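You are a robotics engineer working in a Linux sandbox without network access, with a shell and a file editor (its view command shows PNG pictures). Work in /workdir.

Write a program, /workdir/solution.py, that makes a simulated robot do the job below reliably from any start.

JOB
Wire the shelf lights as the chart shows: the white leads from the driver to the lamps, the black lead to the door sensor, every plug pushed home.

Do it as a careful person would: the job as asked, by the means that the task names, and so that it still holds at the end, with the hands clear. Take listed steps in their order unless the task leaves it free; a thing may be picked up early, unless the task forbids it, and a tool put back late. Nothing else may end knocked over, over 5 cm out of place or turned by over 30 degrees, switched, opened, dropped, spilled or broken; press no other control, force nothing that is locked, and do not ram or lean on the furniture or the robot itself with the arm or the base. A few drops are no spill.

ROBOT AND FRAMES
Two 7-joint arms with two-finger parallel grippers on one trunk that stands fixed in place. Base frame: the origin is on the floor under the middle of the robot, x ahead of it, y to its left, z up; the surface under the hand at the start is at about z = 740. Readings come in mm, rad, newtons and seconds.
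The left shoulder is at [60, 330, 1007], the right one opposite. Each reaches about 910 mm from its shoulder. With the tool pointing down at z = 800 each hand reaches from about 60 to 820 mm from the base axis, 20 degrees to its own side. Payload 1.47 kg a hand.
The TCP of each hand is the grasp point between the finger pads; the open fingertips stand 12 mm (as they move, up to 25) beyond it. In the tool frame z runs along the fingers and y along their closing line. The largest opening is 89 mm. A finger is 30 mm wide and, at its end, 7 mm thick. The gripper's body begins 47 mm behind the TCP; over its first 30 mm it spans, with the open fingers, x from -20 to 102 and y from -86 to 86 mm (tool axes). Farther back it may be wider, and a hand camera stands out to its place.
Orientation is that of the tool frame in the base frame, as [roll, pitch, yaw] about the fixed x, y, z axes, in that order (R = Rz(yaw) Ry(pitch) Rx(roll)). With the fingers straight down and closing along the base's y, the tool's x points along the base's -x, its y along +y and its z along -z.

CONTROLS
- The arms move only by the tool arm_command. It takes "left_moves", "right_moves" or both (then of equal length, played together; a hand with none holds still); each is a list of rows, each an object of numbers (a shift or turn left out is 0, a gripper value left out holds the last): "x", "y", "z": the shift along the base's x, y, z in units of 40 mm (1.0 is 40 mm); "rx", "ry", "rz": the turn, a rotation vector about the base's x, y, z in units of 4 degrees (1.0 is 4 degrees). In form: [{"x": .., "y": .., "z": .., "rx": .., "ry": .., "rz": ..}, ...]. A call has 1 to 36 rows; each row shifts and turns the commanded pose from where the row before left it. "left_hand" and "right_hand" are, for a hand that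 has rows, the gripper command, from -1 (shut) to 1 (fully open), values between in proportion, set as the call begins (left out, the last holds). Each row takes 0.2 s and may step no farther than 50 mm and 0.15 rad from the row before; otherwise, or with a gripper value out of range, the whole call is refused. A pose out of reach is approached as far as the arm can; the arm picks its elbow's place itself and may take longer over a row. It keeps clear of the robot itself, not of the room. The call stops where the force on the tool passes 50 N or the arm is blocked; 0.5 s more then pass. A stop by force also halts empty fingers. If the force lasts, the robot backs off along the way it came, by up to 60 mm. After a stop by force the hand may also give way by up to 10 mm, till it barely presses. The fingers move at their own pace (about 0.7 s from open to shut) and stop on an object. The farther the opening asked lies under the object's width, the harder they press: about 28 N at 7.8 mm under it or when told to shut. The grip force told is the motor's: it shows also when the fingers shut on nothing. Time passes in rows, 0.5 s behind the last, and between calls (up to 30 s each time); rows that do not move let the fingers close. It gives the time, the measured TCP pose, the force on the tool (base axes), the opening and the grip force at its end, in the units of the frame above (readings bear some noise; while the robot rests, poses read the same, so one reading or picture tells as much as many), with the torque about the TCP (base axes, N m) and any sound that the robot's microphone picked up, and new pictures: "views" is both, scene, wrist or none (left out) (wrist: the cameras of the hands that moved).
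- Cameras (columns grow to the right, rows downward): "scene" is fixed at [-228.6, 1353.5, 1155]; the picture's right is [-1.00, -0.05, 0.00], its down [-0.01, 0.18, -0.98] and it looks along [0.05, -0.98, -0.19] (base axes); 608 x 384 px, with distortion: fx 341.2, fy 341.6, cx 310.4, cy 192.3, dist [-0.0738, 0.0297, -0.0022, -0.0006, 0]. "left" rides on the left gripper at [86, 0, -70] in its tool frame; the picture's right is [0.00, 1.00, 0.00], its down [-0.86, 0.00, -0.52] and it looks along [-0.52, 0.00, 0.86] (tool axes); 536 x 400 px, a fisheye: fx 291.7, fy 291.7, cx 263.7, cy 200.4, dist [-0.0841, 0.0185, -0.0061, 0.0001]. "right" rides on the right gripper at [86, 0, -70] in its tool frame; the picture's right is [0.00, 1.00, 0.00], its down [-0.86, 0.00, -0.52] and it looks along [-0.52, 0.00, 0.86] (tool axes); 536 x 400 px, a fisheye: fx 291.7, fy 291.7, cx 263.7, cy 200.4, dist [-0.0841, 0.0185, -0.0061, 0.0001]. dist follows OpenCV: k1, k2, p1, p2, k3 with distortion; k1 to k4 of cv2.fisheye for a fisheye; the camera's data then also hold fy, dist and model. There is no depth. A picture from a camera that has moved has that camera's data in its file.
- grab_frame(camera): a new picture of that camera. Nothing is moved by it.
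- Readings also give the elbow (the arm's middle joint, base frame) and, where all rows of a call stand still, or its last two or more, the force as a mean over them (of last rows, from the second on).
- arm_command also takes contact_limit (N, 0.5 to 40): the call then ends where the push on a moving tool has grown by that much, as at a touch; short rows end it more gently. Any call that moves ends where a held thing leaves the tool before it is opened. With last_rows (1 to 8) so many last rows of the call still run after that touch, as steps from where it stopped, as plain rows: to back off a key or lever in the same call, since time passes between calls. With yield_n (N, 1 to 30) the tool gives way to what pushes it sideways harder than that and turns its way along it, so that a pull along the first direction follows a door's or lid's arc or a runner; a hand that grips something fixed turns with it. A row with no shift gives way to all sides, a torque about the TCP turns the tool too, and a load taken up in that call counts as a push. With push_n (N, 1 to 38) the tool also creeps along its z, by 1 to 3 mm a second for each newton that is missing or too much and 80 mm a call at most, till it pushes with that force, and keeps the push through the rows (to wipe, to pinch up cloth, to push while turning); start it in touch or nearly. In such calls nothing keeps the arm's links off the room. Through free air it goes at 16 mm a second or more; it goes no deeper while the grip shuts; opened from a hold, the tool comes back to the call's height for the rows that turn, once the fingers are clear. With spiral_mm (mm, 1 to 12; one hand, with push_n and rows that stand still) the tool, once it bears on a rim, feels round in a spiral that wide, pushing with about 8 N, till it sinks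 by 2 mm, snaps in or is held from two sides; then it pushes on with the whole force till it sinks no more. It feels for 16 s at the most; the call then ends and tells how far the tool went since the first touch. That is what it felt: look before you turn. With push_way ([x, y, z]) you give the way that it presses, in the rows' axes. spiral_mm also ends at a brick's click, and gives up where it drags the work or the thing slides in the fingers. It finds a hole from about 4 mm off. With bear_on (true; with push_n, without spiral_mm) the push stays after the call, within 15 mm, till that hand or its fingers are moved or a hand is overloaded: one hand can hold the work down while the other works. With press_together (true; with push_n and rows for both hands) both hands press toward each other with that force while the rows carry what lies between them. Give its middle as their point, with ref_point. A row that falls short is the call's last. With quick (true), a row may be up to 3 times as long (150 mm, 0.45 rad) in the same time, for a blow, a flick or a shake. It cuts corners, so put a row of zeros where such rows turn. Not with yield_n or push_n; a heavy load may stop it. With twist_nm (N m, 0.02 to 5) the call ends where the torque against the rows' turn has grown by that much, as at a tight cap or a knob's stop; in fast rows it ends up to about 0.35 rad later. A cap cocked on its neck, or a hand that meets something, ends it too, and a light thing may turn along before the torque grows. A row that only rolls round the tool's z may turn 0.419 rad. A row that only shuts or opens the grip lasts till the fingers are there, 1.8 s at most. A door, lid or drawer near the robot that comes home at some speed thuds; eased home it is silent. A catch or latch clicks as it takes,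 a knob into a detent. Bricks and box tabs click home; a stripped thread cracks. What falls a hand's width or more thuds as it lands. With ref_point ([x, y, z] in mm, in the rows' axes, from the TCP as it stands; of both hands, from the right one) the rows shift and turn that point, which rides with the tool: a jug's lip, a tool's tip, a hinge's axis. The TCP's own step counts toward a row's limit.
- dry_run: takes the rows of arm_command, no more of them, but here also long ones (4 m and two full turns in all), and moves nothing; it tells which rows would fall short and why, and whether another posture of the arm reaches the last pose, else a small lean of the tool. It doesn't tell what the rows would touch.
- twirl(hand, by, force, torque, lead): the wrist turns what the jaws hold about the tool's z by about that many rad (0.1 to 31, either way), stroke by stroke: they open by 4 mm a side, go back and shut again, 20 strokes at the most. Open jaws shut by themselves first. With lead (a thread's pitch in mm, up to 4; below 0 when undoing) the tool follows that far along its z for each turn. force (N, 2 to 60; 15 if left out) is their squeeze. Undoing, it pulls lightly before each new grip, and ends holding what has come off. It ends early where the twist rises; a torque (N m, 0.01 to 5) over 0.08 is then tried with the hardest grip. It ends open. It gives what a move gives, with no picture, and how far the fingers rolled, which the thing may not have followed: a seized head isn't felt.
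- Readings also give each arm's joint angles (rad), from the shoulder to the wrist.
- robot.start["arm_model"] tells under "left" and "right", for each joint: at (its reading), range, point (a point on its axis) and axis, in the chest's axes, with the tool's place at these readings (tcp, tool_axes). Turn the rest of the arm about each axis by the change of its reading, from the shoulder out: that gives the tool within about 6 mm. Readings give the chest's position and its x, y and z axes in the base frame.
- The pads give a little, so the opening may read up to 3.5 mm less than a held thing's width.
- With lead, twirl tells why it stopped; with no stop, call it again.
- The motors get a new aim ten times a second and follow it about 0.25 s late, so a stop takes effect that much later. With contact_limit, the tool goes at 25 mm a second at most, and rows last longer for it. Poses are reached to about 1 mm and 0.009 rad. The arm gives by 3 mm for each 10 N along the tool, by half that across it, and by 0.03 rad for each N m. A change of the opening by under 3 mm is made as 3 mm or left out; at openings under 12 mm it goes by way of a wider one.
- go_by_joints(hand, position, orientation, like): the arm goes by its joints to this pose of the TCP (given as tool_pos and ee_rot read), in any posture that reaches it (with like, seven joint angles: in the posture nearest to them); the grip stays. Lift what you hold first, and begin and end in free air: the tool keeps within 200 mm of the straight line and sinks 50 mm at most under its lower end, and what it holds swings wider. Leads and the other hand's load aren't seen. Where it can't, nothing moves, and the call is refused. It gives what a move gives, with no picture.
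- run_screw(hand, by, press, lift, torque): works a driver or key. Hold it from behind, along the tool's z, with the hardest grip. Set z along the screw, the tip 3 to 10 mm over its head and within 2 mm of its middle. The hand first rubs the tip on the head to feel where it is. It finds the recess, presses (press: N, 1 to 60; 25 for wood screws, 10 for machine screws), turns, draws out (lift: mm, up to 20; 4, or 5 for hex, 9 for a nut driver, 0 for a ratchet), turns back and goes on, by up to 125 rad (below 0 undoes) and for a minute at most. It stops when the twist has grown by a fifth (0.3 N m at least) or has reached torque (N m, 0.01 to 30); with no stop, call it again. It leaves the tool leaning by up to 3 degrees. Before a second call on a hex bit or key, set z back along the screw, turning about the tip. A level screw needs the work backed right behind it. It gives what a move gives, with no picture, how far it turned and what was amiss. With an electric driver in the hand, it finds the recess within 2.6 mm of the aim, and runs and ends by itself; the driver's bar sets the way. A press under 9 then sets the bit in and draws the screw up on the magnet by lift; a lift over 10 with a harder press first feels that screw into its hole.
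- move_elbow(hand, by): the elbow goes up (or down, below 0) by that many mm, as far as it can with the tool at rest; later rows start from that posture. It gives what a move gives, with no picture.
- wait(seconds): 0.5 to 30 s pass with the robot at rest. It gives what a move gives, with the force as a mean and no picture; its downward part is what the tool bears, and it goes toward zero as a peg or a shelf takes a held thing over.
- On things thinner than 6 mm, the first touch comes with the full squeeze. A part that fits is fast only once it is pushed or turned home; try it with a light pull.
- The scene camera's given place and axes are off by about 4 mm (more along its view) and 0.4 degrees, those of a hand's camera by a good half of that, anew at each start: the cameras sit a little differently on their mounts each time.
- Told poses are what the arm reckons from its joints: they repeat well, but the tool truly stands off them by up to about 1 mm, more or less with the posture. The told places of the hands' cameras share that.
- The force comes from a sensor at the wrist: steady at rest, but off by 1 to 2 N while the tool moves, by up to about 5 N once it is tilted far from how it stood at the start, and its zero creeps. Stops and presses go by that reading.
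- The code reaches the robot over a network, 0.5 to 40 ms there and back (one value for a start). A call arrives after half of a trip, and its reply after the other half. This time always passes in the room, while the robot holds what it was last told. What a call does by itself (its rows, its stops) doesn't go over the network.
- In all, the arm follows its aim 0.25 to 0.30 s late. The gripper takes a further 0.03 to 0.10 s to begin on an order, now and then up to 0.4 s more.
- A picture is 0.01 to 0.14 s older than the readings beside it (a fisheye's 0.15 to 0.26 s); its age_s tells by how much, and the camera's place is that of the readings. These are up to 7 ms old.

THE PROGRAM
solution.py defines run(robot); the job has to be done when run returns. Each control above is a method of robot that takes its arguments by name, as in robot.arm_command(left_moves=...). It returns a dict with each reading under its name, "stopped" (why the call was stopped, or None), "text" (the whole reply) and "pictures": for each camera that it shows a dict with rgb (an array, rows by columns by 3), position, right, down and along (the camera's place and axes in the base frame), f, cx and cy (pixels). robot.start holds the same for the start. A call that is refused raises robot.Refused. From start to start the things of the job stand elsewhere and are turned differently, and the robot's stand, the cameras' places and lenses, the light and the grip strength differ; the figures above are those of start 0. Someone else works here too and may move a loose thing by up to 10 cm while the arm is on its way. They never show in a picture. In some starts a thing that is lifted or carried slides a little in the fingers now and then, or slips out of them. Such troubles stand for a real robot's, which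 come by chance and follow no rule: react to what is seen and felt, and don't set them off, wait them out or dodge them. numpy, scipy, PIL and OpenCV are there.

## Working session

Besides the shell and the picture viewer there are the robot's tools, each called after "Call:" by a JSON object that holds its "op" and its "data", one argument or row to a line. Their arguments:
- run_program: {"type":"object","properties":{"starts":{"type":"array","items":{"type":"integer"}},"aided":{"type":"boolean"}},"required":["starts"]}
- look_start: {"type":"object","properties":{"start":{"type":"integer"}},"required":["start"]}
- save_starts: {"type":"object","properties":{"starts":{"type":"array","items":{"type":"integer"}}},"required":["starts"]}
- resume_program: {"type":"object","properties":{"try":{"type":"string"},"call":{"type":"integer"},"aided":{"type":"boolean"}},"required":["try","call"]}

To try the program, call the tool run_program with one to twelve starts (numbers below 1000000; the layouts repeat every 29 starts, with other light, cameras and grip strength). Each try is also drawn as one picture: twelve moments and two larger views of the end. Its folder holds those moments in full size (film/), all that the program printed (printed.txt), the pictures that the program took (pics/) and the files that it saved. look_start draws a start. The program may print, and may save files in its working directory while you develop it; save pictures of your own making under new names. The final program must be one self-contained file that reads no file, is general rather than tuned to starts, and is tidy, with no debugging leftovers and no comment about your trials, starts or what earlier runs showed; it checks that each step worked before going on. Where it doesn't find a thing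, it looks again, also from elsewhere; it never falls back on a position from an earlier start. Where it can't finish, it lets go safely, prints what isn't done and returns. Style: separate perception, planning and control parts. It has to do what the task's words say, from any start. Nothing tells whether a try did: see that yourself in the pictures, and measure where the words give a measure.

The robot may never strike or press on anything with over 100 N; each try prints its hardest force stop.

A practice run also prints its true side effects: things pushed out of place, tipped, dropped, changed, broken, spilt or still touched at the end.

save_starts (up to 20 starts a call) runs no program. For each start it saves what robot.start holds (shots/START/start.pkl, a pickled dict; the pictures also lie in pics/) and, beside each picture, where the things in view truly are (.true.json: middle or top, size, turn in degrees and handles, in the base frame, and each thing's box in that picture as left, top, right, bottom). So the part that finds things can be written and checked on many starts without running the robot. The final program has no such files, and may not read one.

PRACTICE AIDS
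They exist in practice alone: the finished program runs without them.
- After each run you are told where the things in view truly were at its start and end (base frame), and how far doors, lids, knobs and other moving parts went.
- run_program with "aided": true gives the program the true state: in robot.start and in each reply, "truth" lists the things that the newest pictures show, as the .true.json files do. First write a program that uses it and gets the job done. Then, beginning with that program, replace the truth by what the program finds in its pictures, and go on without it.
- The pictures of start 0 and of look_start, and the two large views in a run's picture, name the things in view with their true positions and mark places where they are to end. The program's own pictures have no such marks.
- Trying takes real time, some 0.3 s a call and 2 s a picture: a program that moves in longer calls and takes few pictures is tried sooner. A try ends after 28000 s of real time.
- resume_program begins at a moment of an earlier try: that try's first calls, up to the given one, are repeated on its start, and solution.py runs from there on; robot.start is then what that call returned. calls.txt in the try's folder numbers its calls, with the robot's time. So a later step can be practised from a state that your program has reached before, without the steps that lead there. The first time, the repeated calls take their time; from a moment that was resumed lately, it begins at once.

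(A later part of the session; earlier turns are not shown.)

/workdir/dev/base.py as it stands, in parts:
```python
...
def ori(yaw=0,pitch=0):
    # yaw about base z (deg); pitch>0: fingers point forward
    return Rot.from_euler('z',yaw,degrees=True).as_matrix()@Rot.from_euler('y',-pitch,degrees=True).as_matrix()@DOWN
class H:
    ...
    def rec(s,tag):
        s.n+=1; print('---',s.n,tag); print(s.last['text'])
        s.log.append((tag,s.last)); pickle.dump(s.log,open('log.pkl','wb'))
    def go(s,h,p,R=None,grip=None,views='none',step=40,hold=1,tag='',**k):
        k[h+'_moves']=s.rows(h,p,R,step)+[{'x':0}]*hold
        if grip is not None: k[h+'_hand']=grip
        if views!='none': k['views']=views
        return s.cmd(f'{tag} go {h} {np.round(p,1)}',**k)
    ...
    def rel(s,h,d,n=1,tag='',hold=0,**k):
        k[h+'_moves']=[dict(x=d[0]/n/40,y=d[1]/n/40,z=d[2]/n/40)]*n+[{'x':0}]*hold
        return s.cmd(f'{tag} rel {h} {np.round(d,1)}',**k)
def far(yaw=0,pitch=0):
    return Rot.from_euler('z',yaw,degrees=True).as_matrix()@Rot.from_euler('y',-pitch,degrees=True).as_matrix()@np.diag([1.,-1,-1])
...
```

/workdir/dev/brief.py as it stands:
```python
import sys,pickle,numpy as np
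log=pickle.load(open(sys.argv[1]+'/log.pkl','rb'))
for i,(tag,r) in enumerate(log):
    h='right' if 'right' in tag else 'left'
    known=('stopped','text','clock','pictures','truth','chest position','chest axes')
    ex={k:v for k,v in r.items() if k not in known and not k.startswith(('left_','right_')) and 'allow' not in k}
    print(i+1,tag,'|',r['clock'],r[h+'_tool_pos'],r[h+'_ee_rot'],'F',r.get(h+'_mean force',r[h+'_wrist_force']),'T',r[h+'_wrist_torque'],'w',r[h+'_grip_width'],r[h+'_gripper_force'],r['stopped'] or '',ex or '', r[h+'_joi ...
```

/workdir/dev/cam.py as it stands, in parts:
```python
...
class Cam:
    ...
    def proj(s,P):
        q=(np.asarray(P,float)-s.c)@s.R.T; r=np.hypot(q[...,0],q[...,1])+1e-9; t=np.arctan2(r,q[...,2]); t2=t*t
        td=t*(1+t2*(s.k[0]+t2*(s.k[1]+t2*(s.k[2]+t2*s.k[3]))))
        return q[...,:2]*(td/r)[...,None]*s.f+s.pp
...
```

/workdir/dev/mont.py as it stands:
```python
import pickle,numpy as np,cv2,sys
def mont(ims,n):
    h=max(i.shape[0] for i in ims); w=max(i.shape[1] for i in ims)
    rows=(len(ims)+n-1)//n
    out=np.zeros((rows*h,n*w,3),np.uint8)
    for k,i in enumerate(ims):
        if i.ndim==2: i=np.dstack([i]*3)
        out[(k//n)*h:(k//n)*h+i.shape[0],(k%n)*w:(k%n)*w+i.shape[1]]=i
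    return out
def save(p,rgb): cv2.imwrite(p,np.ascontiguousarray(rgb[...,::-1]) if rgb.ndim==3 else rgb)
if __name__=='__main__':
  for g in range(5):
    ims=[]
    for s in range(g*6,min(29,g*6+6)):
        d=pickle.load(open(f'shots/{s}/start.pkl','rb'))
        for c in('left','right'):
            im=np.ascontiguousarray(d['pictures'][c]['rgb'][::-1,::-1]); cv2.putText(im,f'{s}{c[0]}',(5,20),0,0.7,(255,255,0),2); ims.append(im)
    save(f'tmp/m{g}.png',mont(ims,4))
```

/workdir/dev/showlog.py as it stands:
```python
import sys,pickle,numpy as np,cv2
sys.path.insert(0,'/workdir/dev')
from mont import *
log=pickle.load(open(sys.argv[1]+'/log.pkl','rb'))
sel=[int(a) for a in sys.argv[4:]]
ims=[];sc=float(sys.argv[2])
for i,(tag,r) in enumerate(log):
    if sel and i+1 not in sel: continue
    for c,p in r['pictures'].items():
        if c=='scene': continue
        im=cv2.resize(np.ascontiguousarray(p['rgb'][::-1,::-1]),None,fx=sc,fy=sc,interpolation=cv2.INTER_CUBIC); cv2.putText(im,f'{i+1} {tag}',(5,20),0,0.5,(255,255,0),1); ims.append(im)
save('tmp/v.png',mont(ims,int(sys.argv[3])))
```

View /workdir/tmp/v.png

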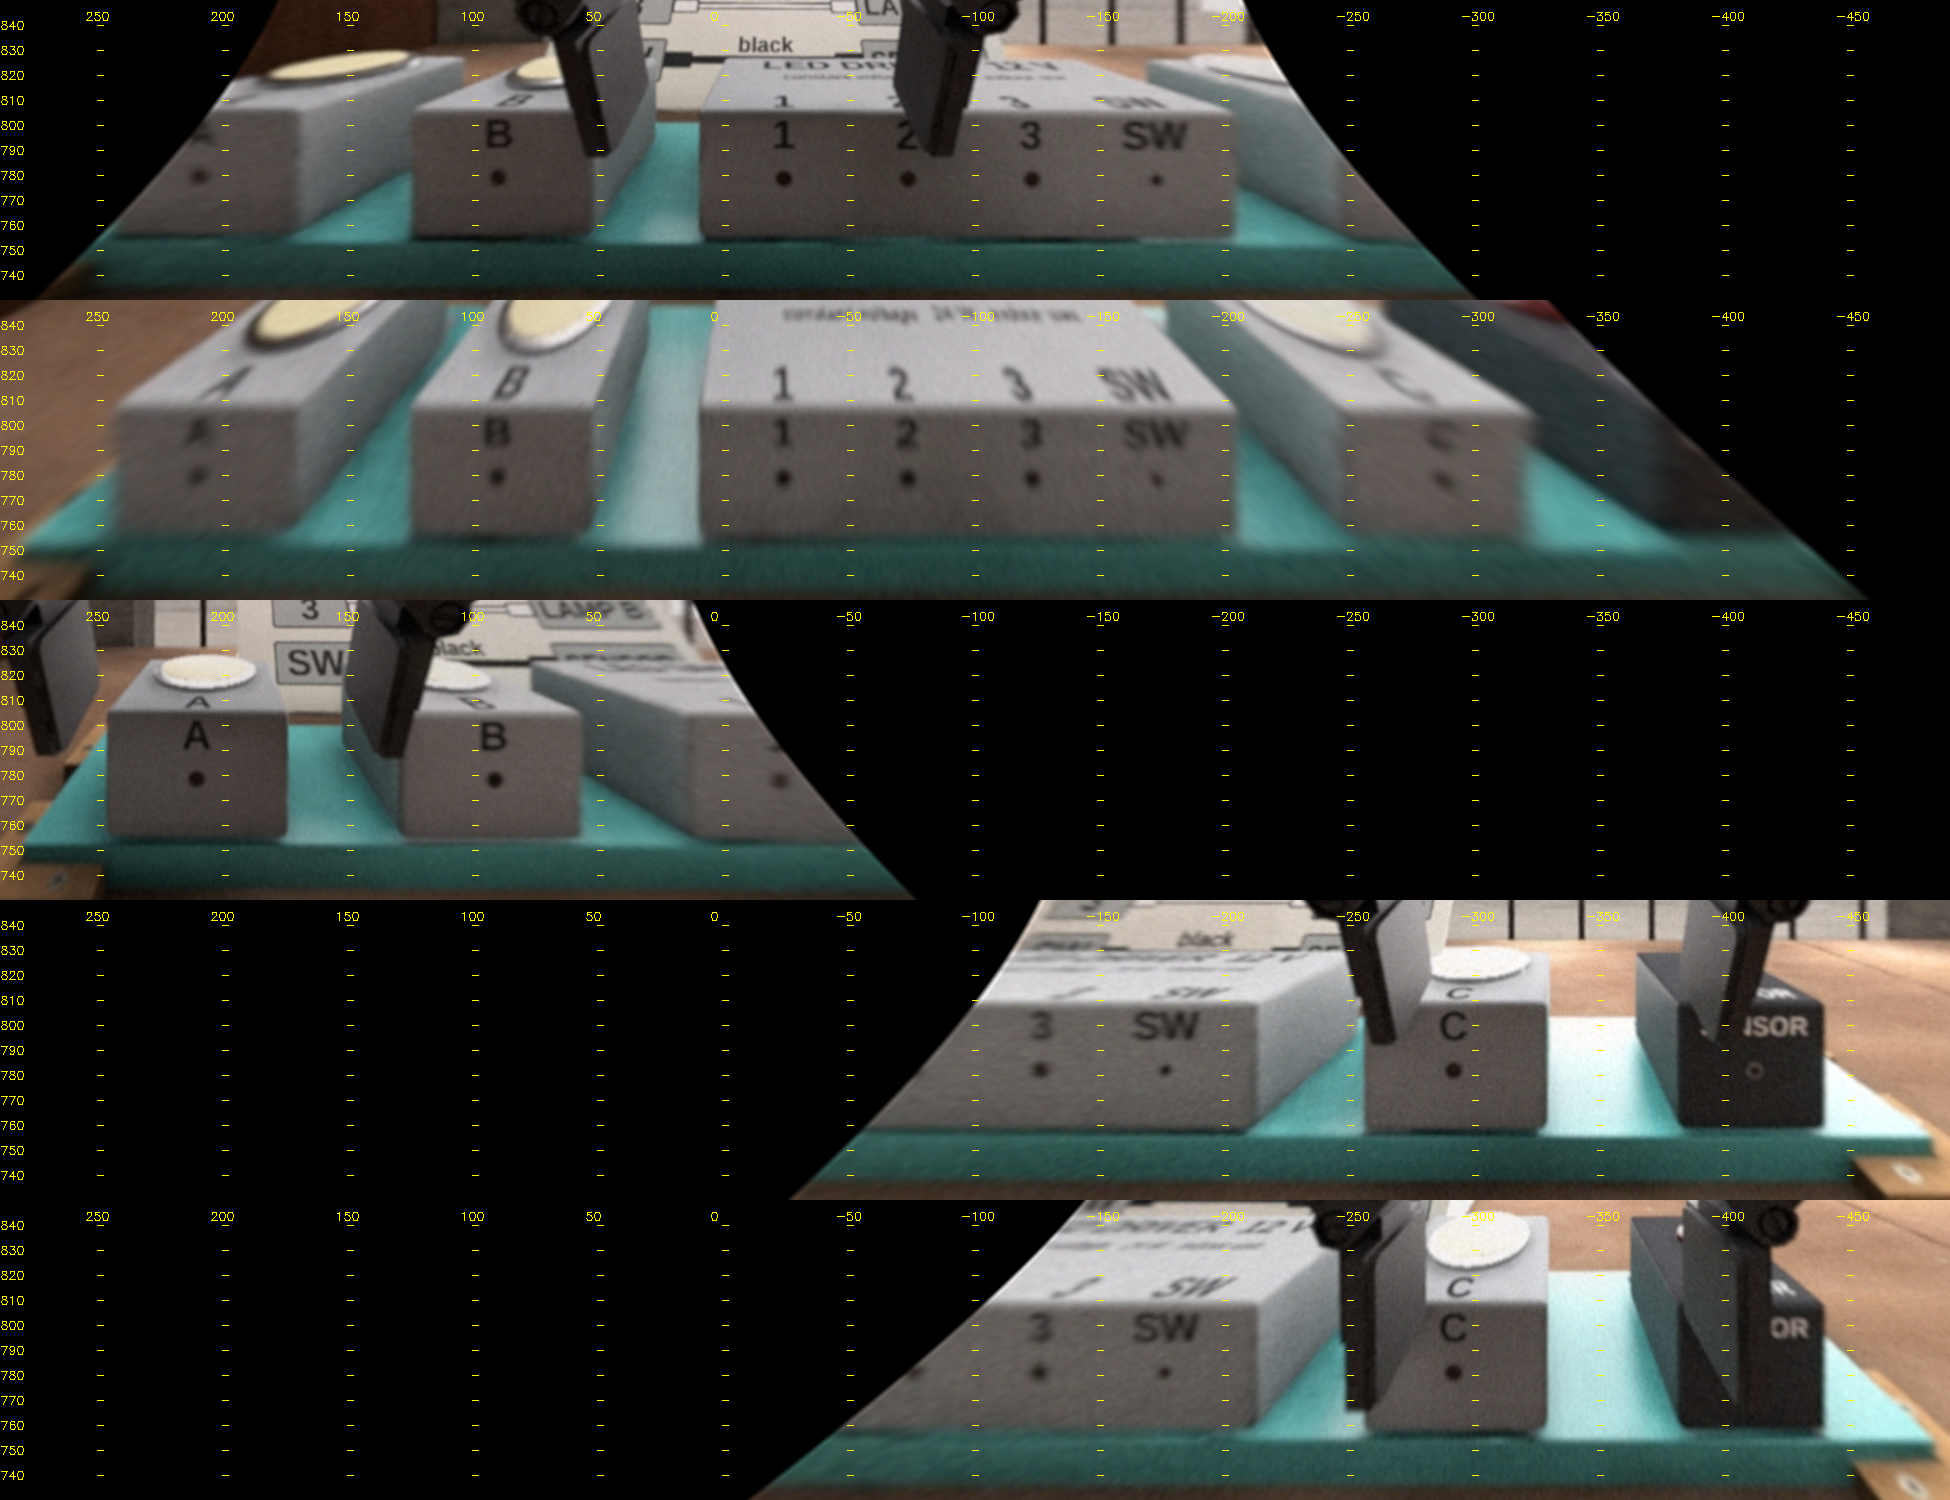

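```bash
cd /workdir; sed -i "s/; print('---',s.n,tag); print(s.last\['text'\])//" dev/base.py; cat > dev/ex3.py <<'E'
def run(robot):
    h=H(robot)
    h.rel('left',[0,0,-2],n=1,hold=1)
    h.rel('left',[0,0,0],n=5,left_hand=-1,views='wrist',tag='close')
    h.rel('left',[0,0,34],n=3,hold=2,views='wrist',tag='lift')
    h.go('left',[455,-23.4,799.5],far(),views='wrist',hold=2,step=20)
    h.go('right',[450,-200,900],ori(30,0))
    h.go('right',[450,-160,830],ori(70,20),views='wrist',hold=2)
    h.go('left',[467,-23.4,799.5],far(),views='wrist',hold=2,step=20)
    h.rel('right',[0,0,0],n=1,views='wrist')
    for i in range(18):
        r=h.rel('left',[1,0,0],n=1,hold=2)
        if r['left_mean force'][0]<-25: break
    h.rel('right',[0,0,0],n=1,views='wrist')
    h.rel('left',[0,0,0],n=1,views='wrist')
E
cat dev/base.py dev/ex3.py > solution.py
```

```text
(no output)
```

Call:
{"op": "resume_program", "data": {
  "try": "runs/005_start0",
  "call": 25,
  "aided": true
}}

```text
start 0: the program ran to its end; ended at 79 s after 28 calls; force stops 0; side effects: lights lead2 a is still touched; picture: runs/006_start0/film.png
truly, at the start (base frame, mm): white lead middle [286.0, -217.0, 743.0]; white lead plug middle [407.0, -161.0, 746.0], turned -90.0 degrees; white lead plug middle [407.0, -281.0, 746.0], turned -92.0 degrees; white lead middle [261.0, 168.0, 743.0]; white lead plug middle [348.0, 271.0, 746.0], turned -66.0 degrees; white lead plug middle [396.0, 161.0, 746.0], turned -66.0 degrees; white lead middle [306.0, -31.0, 743.0]; white lead plug middle [436.0, 5.0, 746.0], turned -101.0 degrees; white lead plug middle [413.0, -113.0, 746.0], turned -101.0 degrees; black lead middle [270.0, -352.0, 743.0]; black lead plug middle [408.0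, -347.0, 746.0], turned -114.0 degrees; black lead plug middle [357.0, -456.0, 746.0], turned -115.0 degrees; wiring chart middle [744.0, -21.0, 873.0], turned -90.0 degrees
truly, at the end (base frame, mm): white lead middle [286.0, -217.0, 743.0]; white lead plug middle [407.0, -161.0, 746.0], turned -90.0 degrees; white lead plug middle [407.0, -281.0, 746.0], turned -92.0 degrees; white lead middle [261.0, 168.0, 743.0]; white lead plug middle [348.0, 271.0, 746.0], turned -66.0 degrees; white lead plug middle [396.0, 161.0, 746.0], turned -66.0 degrees; white lead middle [329.0, -43.0, 751.0]; white lead plug middle [477.0, -24.0, 780.0], turned -90.0 degrees; white lead plug middle [413.0, -114.0, 747.0], turned -99.0 degrees; black lead middle [270.0, -352.0, 743.0]; black lead plug middle [408.0, -347.0, 746.0], turned -114.0 degrees; black lead plug middle [357.0, -456.0, 746.0], turned -115.0 degrees; wiring chart middle [744.0, -21.0, 873.0], turned -90.0 degrees
```

```bash
cd /workdir; R=$(ls -d runs/* | tail -1); python3 dev/brief.py $R;  python3 dev/showlog.py $R 1.3 3
```

```text
1  rel left [ 0  0 -2] | 43.3 [430.6, 5.9, 765.9] [-3.141, 0.0, -0.19] F [0.5, 0.7, -0.3] T [-0.09, 0.08, 0.0] w 30.1 0.0   
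2 close rel left [0 0 0] | 45.1 [430.6, 5.9, 765.9] [-3.141, 0.0, -0.19] F [0.43, 0.78, -0.28] T [-0.11, 0.07, 0.0] w 12.8 28.0   
3 lift rel left [ 0  0 34] | 46.7 [430.6, 6.1, 799.8] [-3.14, 0.0, -0.19] F [0.29, 0.65, -0.31] T [-0.07, 0.06, 0.0] w 12.8 27.2   
4  go left [455.  -23.4 799.5] | 48.1 [455.6, -23.3, 799.3] [3.136, -0.007, -0.003] F [0.42, 0.32, -0.34] T [-0.05, 0.01, 0.01] w 12.8 27.9   
5  go right [ 450 -200  900] | 50.9 [449.9, -200.2, 899.9] [-3.14, -0.002, -2.616] F [-0.3, 0.4, -0.2] T [-0.05, -0.05, -0.01] w 88.7 0.1   
6  go right [ 450 -160  830] | 54.0 [449.9, -159.6, 830.9] [3.138, 0.353, -1.925] F [-0.22, 0.12, -0.08] T [-0.03, -0.03, -0.01] w 88.7 0.1   
7  go left [467.  -23.4 799.5] | 55.2 [466.5, -23.5, 799.3] [-3.14, 0.004, 0.005] F [0.47, 0.28, -0.18] T [-0.04, 0.04, 0.0] w 12.8 27.8   
8  rel right [0 0 0] | 56.0 [449.9, -159.6, 830.8] [3.138, 0.353, -1.925] F [-0.03, -0.01, -0.11] T [0.0, -0.03, 0.0] w 88.7 0.1   
9  rel left [1 0 0] | 57.2 [467.2, -23.4, 799.3] [-3.14, 0.004, 0.005] F [0.28, 0.38, -0.29] T [-0.03, 0.04, 0.0] w 12.8 28.0   
10  rel left [1 0 0] | 58.4 [468.3, -23.3, 800.4] [-3.14, 0.004, 0.005] F [0.28, 0.16, -0.44] T [-0.01, 0.05, 0.0] w 12.8 27.9   
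11  rel left [1 0 0] | 59.5 [469.7, -23.7, 800.0] [-3.14, 0.004, 0.005] F [0.3, 0.32, -0.2] T [-0.04, 0.05, 0.0] w 12.8 27.9   
12  rel left [1 0 0] | 60.7 [470.9, -23.3, 799.9] [-3.14, 0.004, 0.005] F [0.36, 0.21, -0.01] T [-0.01, 0.06, 0.01] w 12.8 27.8   
13  rel left [1 0 0] | 61.9 [471.4, -23.5, 800.0] [-3.14, 0.004, 0.004] F [-1.12, -0.06, 0.35] T [-0.01, 0.04, -0.01] w 12.8 28.2   
14  rel left [1 0 0] | 63.0 [471.4, -23.6, 800.0] [-3.14, 0.005, 0.004] F [-2.64, 0.27, 0.84] T [0.0, 0.04, 0.01] w 12.8 27.8   
15  rel left [1 0 0] | 64.2 [471.5, -23.9, 800.0] [-3.138, 0.005, 0.004] F [-4.0, 0.45, 1.3] T [0.0, 0.05, 0.01] w 12.8 28.6   
16  rel left [1 0 0] | 65.4 [471.5, -23.9, 800.1] [-3.138, 0.007, 0.003] F [-5.89, 1.4, 2.31] T [0.01, 0.07, 0.04] w 12.8 27.7   
17  rel left [1 0 0] | 66.6 [471.5, -24.0, 800.1] [-3.136, 0.009, 0.003] F [-7.52, 1.99, 3.04] T [0.03, 0.07, 0.06] w 12.8 28.1   
18  rel left [1 0 0] | 67.7 [471.6, -24.0, 800.1] [-3.136, 0.011, 0.003] F [-9.12, 2.47, 3.75] T [0.04, 0.1, 0.06] w 12.8 28.0   
19  rel left [1 0 0] | 68.9 [471.6, -24.0, 800.2] [-3.134, 0.012, 0.002] F [-10.71, 2.94, 4.46] T [0.05, 0.12, 0.09] w 12.8 28.5   
20  rel left [1 0 0] | 70.1 [471.7, -24.1, 800.2] [-3.135, 0.014, 0.002] F [-12.31, 3.42, 5.09] T [0.05, 0.12, 0.09] w 12.8 27.4   
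21  rel left [1 0 0] | 71.2 [471.7, -24.1, 800.2] [-3.133, 0.014, 0.002] F [-14.0, 3.94, 5.74] T [0.05, 0.15, 0.12] w 12.8 27.8   
22  rel left [1 0 0] | 72.4 [471.7, -24.1, 800.3] [-3.133, 0.016, 0.002] F [-15.74, 4.54, 6.37] T [0.06, 0.16, 0.13] w 12.8 28.2   
23  rel left [1 0 0] | 73.6 [471.8, -24.4, 800.3] [-3.131, 0.017, 0.002] F [-17.49, 5.17, 6.98] T [0.11, 0.19, 0.16] w 12.8 28.0   
24  rel left [1 0 0] | 74.8 [471.8, -24.5, 800.2] [-3.131, 0.017, 0.002] F [-19.9, 6.53, 9.41] T [0.12, 0.17, 0.18] w 12.8 28.1   
25  rel left [1 0 0] | 76.0 [471.9, -24.5, 800.3] [-3.129, 0.021, 0.002] F [-21.18, 6.68, 8.37] T [0.13, 0.22, 0.2] w 12.8 28.3   
26  rel left [1 0 0] | 77.1 [472.3, -24.5, 799.7] [-3.129, 0.023, 0.0] F [-22.51, 7.25, 8.86] T [0.15, 0.27, 0.21] w 12.8 28.4   
27  rel right [0 0 0] | 77.9 [449.4, -159.6, 831.1] [3.138, 0.353, -1.925] F [-0.02, -0.15, -0.05] T [-0.01, -0.02, -0.01] w 88.7 0.0   
28  rel left [0 0 0] | 78.7 [472.3, -24.5, 799.7] [-3.129, 0.023, 0.0] F [-22.63, 7.24, 8.59] T [0.14, 0.26, 0.21] w 12.8 28.3   
```

View /workdir/tmp/v.png

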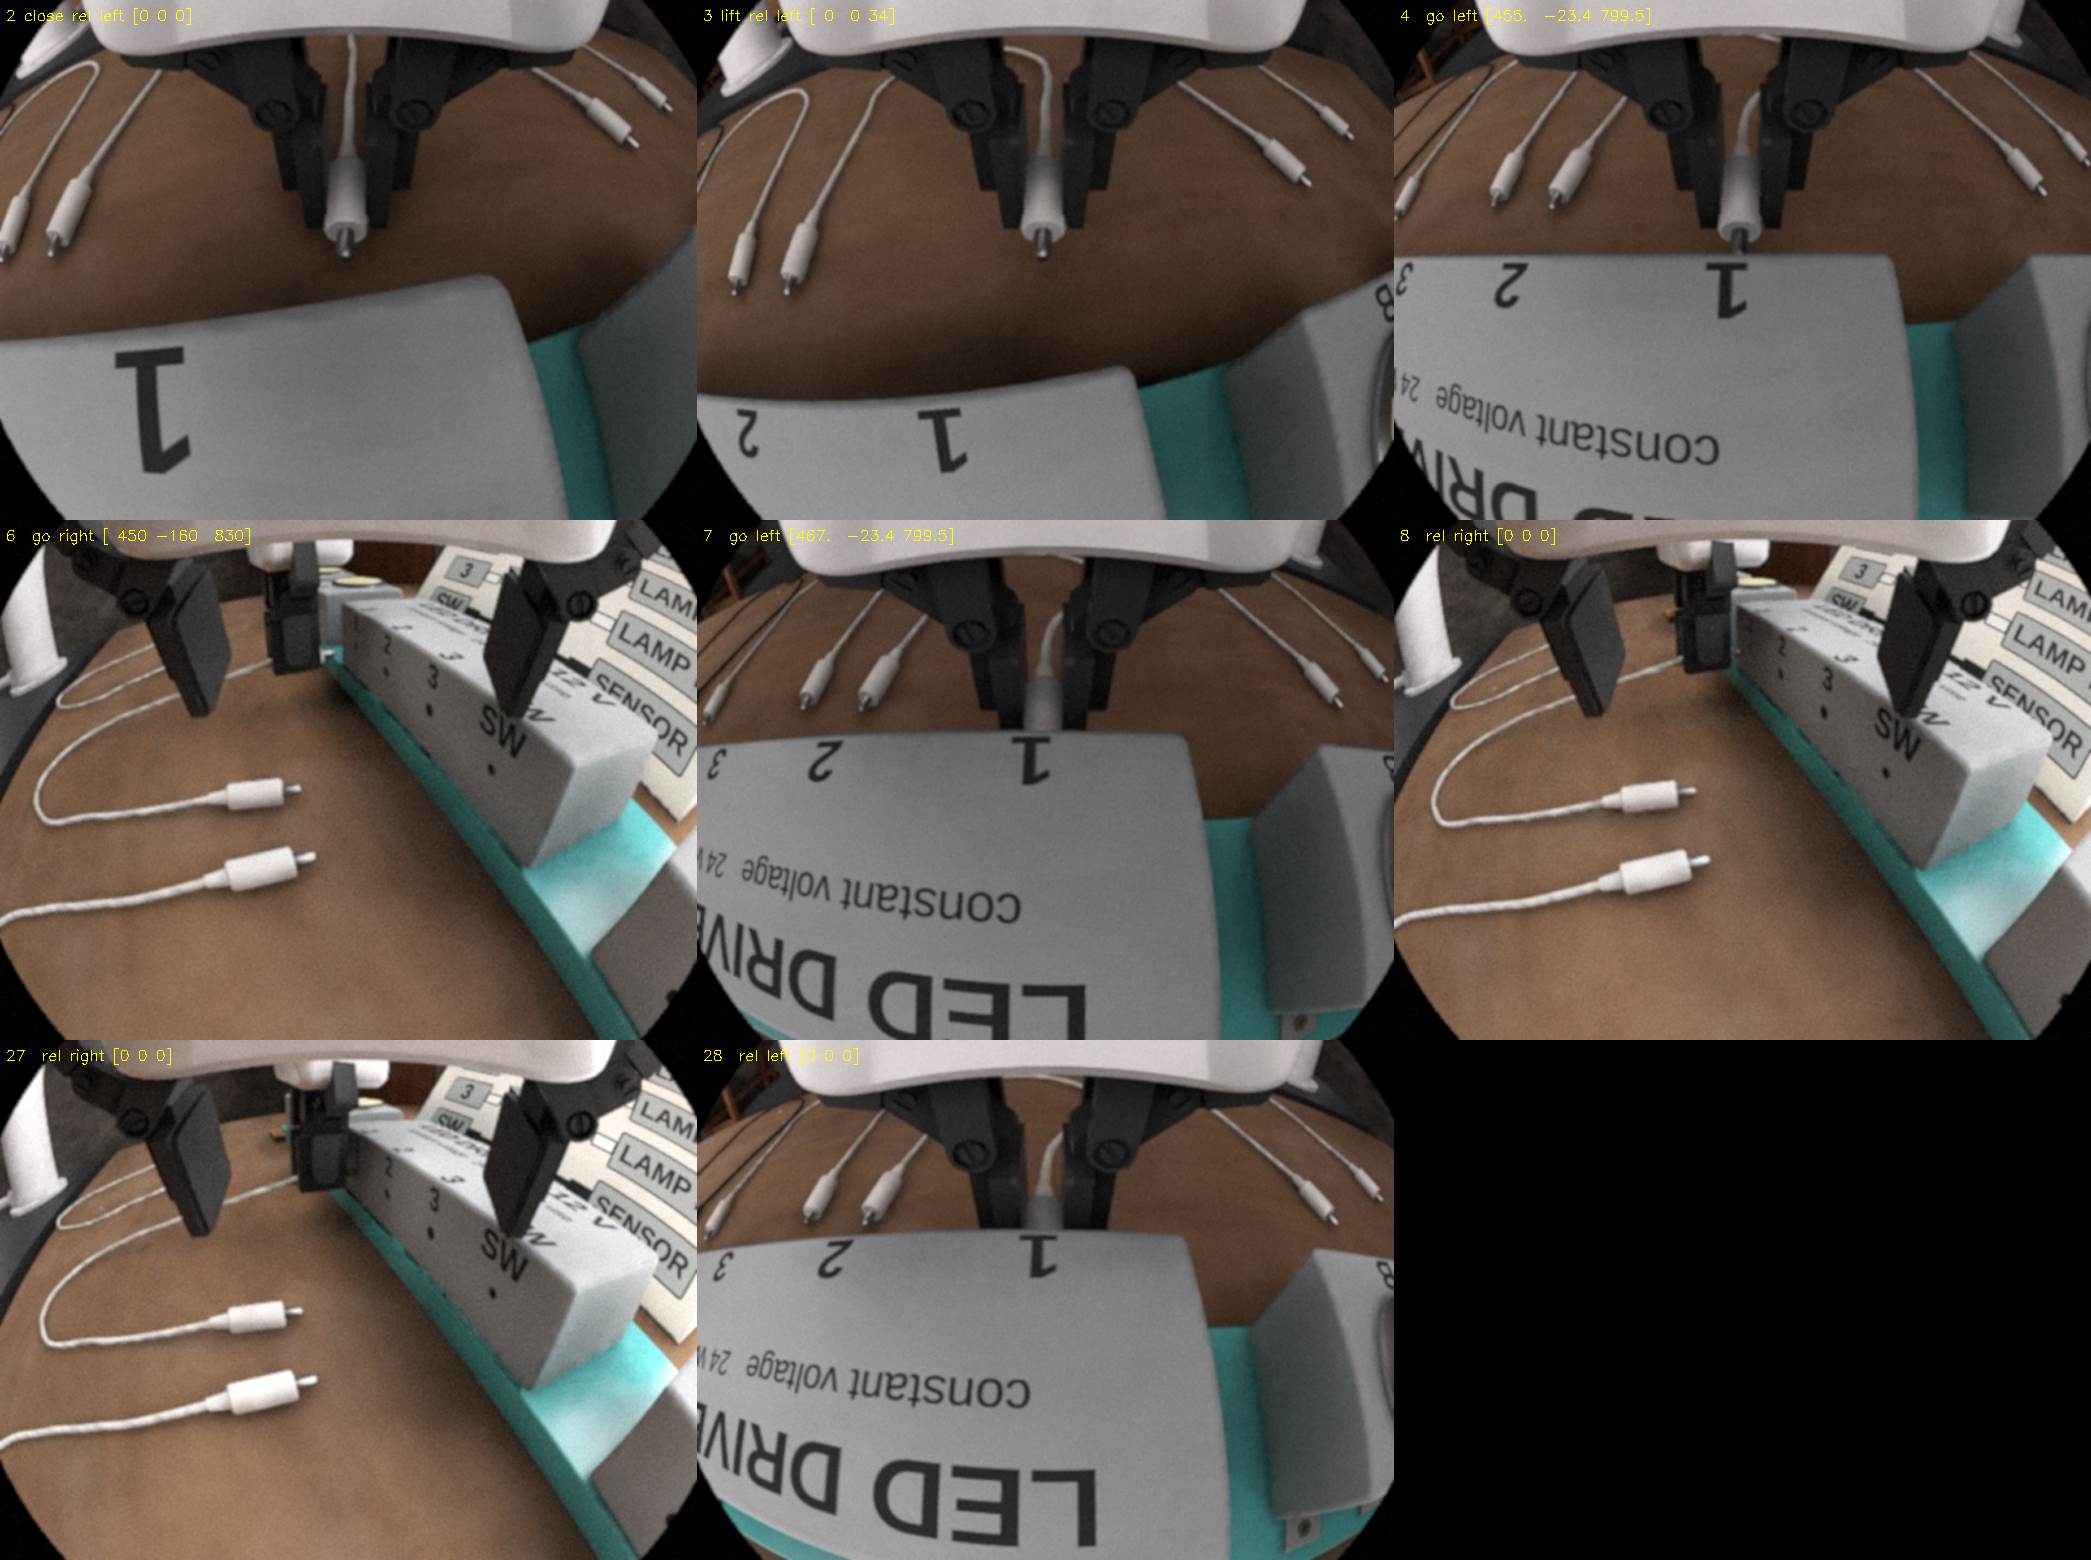

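```bash
cd /workdir; cat runs/006_start0/calls.txt | sed -n '1,3p;25,40p'; cat > dev/ex4.py <<'E'
import time
def run(robot):
    h=H(robot)
    t=time.time()
    h.rel('left',[8,0,0],n=4,contact_limit=2,tag='touch')
    print(time.time()-t)
    h.rel('left',[0,0,0],n=3,push_n=20,spiral_mm=4,push_way=[1,0,0],tag='spiral')
    print(time.time()-t)
    print(h.last['text'])
    h.rel('left',[0,0,0],n=3)
    h.rel('right',[0,0,0],n=1,views='wrist')
    print(time.time()-t)
E
cat dev/base.py dev/ex4.py > solution.py
```

```text
1 1.4 s arm_command
2 6.6 s arm_command
3 8.1 s arm_command
25 42.4 s arm_command
26 43.3 s arm_command
27 45.1 s arm_command
28 46.7 s arm_command
29 48.1 s arm_command
30 50.9 s arm_command
31 54.0 s arm_command
32 55.2 s arm_command
33 56.0 s arm_command
34 57.2 s arm_command
35 58.4 s arm_command
36 59.5 s arm_command
37 60.7 s arm_command
38 61.9 s arm_command
39 63.0 s arm_command
40 64.2 s arm_command
```

Call:
{"op": "resume_program", "data": {
  "try": "runs/006_start0",
  "call": 32,
  "aided": true
}}

```text
start 0: the program ran to its end; ended at 62 s after 4 calls; force stops 0; side effects: lights lead2 a is still touched; picture: runs/007_start0/film.png
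truly, at the start (base frame, mm): white lead middle [286.0, -217.0, 743.0]; white lead plug middle [407.0, -161.0, 746.0], turned -90.0 degrees; white lead plug middle [407.0, -281.0, 746.0], turned -92.0 degrees; white lead middle [261.0, 168.0, 743.0]; white lead plug middle [348.0, 271.0, 746.0], turned -66.0 degrees; white lead plug middle [396.0, 161.0, 746.0], turned -66.0 degrees; white lead middle [306.0, -31.0, 743.0]; white lead plug middle [436.0, 5.0, 746.0], turned -101.0 degrees; white lead plug middle [413.0, -113.0, 746.0], turned -101.0 degrees; black lead middle [270.0, -352.0, 743.0]; black lead plug middle [408.0, -347.0, 746.0], turned -114.0 degrees; black lead plug middle [357.0, -456.0, 746.0], turned -115.0 degrees; wiring chart middle [744.0, -21.0, 873.0], turned -90.0 degrees
truly, at the end (base frame, mm): white lead middle [286.0, -217.0, 743.0]; white lead plug middle [407.0, -161.0, 746.0], turned -90.0 degrees; white lead plug middle [407.0, -281.0, 746.0], turned -92.0 degrees; white lead middle [261.0, 168.0, 743.0]; white lead plug middle [348.0, 271.0, 746.0], turned -66.0 degrees; white lead plug middle [396.0, 161.0, 746.0], turned -66.0 degrees; white lead middle [335.0, -43.0, 753.0]; white lead plug middle [486.0, -25.0, 784.0], turned -90.0 degrees; white lead plug middle [413.0, -114.0, 747.0], turned -97.0 degrees; black lead middle [270.0, -352.0, 743.0]; black lead plug middle [408.0, -347.0, 746.0], turned -114.0 degrees; black lead plug middle [357.0, -456.0, 746.0], turned -115.0 degrees; wiring chart middle [744.0, -21.0, 873.0], turned -90.0 degrees
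3.2607977390289307
13.684317827224731
clock: 60.5
left_tool_pos: [481.7, -25.6, 803.0]
left_ee_rot: [-3.115, 0.057, 0.003]
left_wrist_force: [-1.0, 0.6, 0.0]
left_mean force: [-8.48, 1.41, 2.03]
left_wrist_torque: [-0.05, 0.0, 0.02]
left_grip_width: 12.8
left_gripper_force: 27.7
left_joint angles: [-0.04, 0.733, 0.876, 1.787, -0.634, 1.004, 1.105]
left_elbow: [282.8, 298.0, 1202.0]
right_tool_pos: [450.1, -159.7, 831.0]
right_ee_rot: [3.138, 0.351, -1.925]
right_wrist_force: [0.1, 0.1, -0.1]
right_mean force: [-0.05, -0.04, -0.04]
right_wrist_torque: [-0.02, 0.0, 0.0]
right_grip_width: 88.7
right_gripper_force: 0.1
right_joint angles: [-0.656, -0.007, 1.014, 2.552, 0.67, 0.449, 1.695]
right_elbow: [108.1, -309.9, 1300.0]
left joints allow a turn about the tool's z of: [4.363, -2.269]
the left tool went since the first touch: [10.3, -1.4, 3.3]
chest position: [0.2, 0.2, 1007.0]
chest axes: [[1.0, 0.0, 0.0], [0.0, 1.0, -0.0001], [0.0, 0.0001, 1.0]]
heard: snap
stopped in row 3 (left hand): it sank and bears again, or is held from two sides; the commanded pose is now the measured one
18.14350199699402
```

```bash
cd /workdir; R=$(ls -d runs/* | tail -1); python3 dev/brief.py $R;  python3 dev/showlog.py $R 1.3 3
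```

```text
1 touch rel left [8 0 0] | 56.7 [471.2, -24.0, 799.9] [-3.14, 0.004, 0.004] F [0.2, 0.2, 0.3] T [-0.05, 0.08, 0.0] w 12.8 27.9 stopped in row 4 (left hand): the force on the tool changed by as much as was asked; the commanded pose now lies on the row's line, as far along as the tool got {'stopped in row 4 (left hand)': "the force on the tool changed by as much as was asked; the commanded pose now lies on the row's line, as far along as the tool got"} 
2 spiral rel left [0 0 0] | 60.5 [481.7, -25.6, 803.0] [-3.115, 0.057, 0.003] F [-8.48, 1.41, 2.03] T [-0.05, 0.0, 0.02] w 12.8 27.7 stopped in row 3 (left hand): it sank and bears again, or is held from two sides; the commanded pose is now the measured one {'the left tool went since the first touch': [10.3, -1.4, 3.3], 'heard': 'snap', 'stopped in row 3 (left hand)': 'it sank and bears again, or is held from two sides; the commanded pose is now the measured one'} 
3  rel left [0 0 0] | 61.7 [481.7, -25.6, 803.0] [-3.114, 0.058, 0.003] F [-0.67, 0.49, -0.25] T [-0.04, 0.0, 0.01] w 12.8 27.8   
4  rel right [0 0 0] | 62.5 [450.0, -159.8, 831.0] [3.138, 0.353, -1.925] F [0.06, -0.01, -0.09] T [0.0, -0.02, 0.0] w 88.7 0.0   
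```

```bash
cd /workdir; cat > dev/t3.py <<'E'
import sys,pickle; sys.path.insert(0,'dev')
from cam import *; from mont import *
from scipy.spatial.transform import Rotation as Rot
ims=[]
for s,h in ((0,'right'),(20,'right'),(21,'left'),(7,'left')):
    d=pickle.load(open(f'shots/{s}/start.pkl','rb'))
    c=Cam(d['pictures'][h]); p=np.array(d[h+'_tool_pos']); R=Rot.from_euler('xyz',d[h+'_ee_rot']).as_matrix()
    print((c.c-p)@R, (c.R@R).round(4).tolist())
    k=4
    g=(255*(c.rgb/255.)**0.6).astype(np.uint8)
    im=cv2.resize(g,None,fx=k,fy=k,interpolation=cv2.INTER_CUBIC)
    w=d[h+'_grip_width']/2
    for sg in(-1,1):
        for a,b in (([15,w,12],[15,w,-20]),([15,w+7,12],[15,w+7,-5]),([15,w,12],[15,w+7,12]),([15,w,12],[-15,w,12]),([-15,w,12],[-15,w,-20])):
            P=np.linspace(a,b,10)*[1,sg,1]
            for u in c.proj(p+P@R.T): cv2.circle(im,tuple(np.round((u+.5)*k-.5).astype(int)),1,(255,255,0),-1)
    ims.append(im[230*k:400*k,20*k:510*k])
save('tmp/v.png',np.vstack(ims[:3]))
E
python3 dev/t3.py
```

```text
[ 86.35853043  -0.19073846 -70.8727581 ] [[-0.0005, 1.0, -0.0001], [-0.8569, -0.0004, -0.5155], [-0.5155, -0.0002, 0.8569]]
[ 85.29845843   1.00709341 -70.60041609] [[0.0008, 1.0, 0.0017], [-0.8553, 0.0016, -0.5181], [-0.5181, -0.0011, 0.8553]]
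[ 85.20036974  -0.19265689 -69.5999273 ] [[0.0015, 1.0, -0.0009], [-0.8562, 0.0008, -0.5166], [-0.5166, 0.0015, 0.8562]]
[ 86.39909409   0.59641504 -69.50036567] [[-0.0009, 1.0, -0.0002], [-0.8565, -0.0009, -0.5162], [-0.5162, -0.0003, 0.8565]]
```

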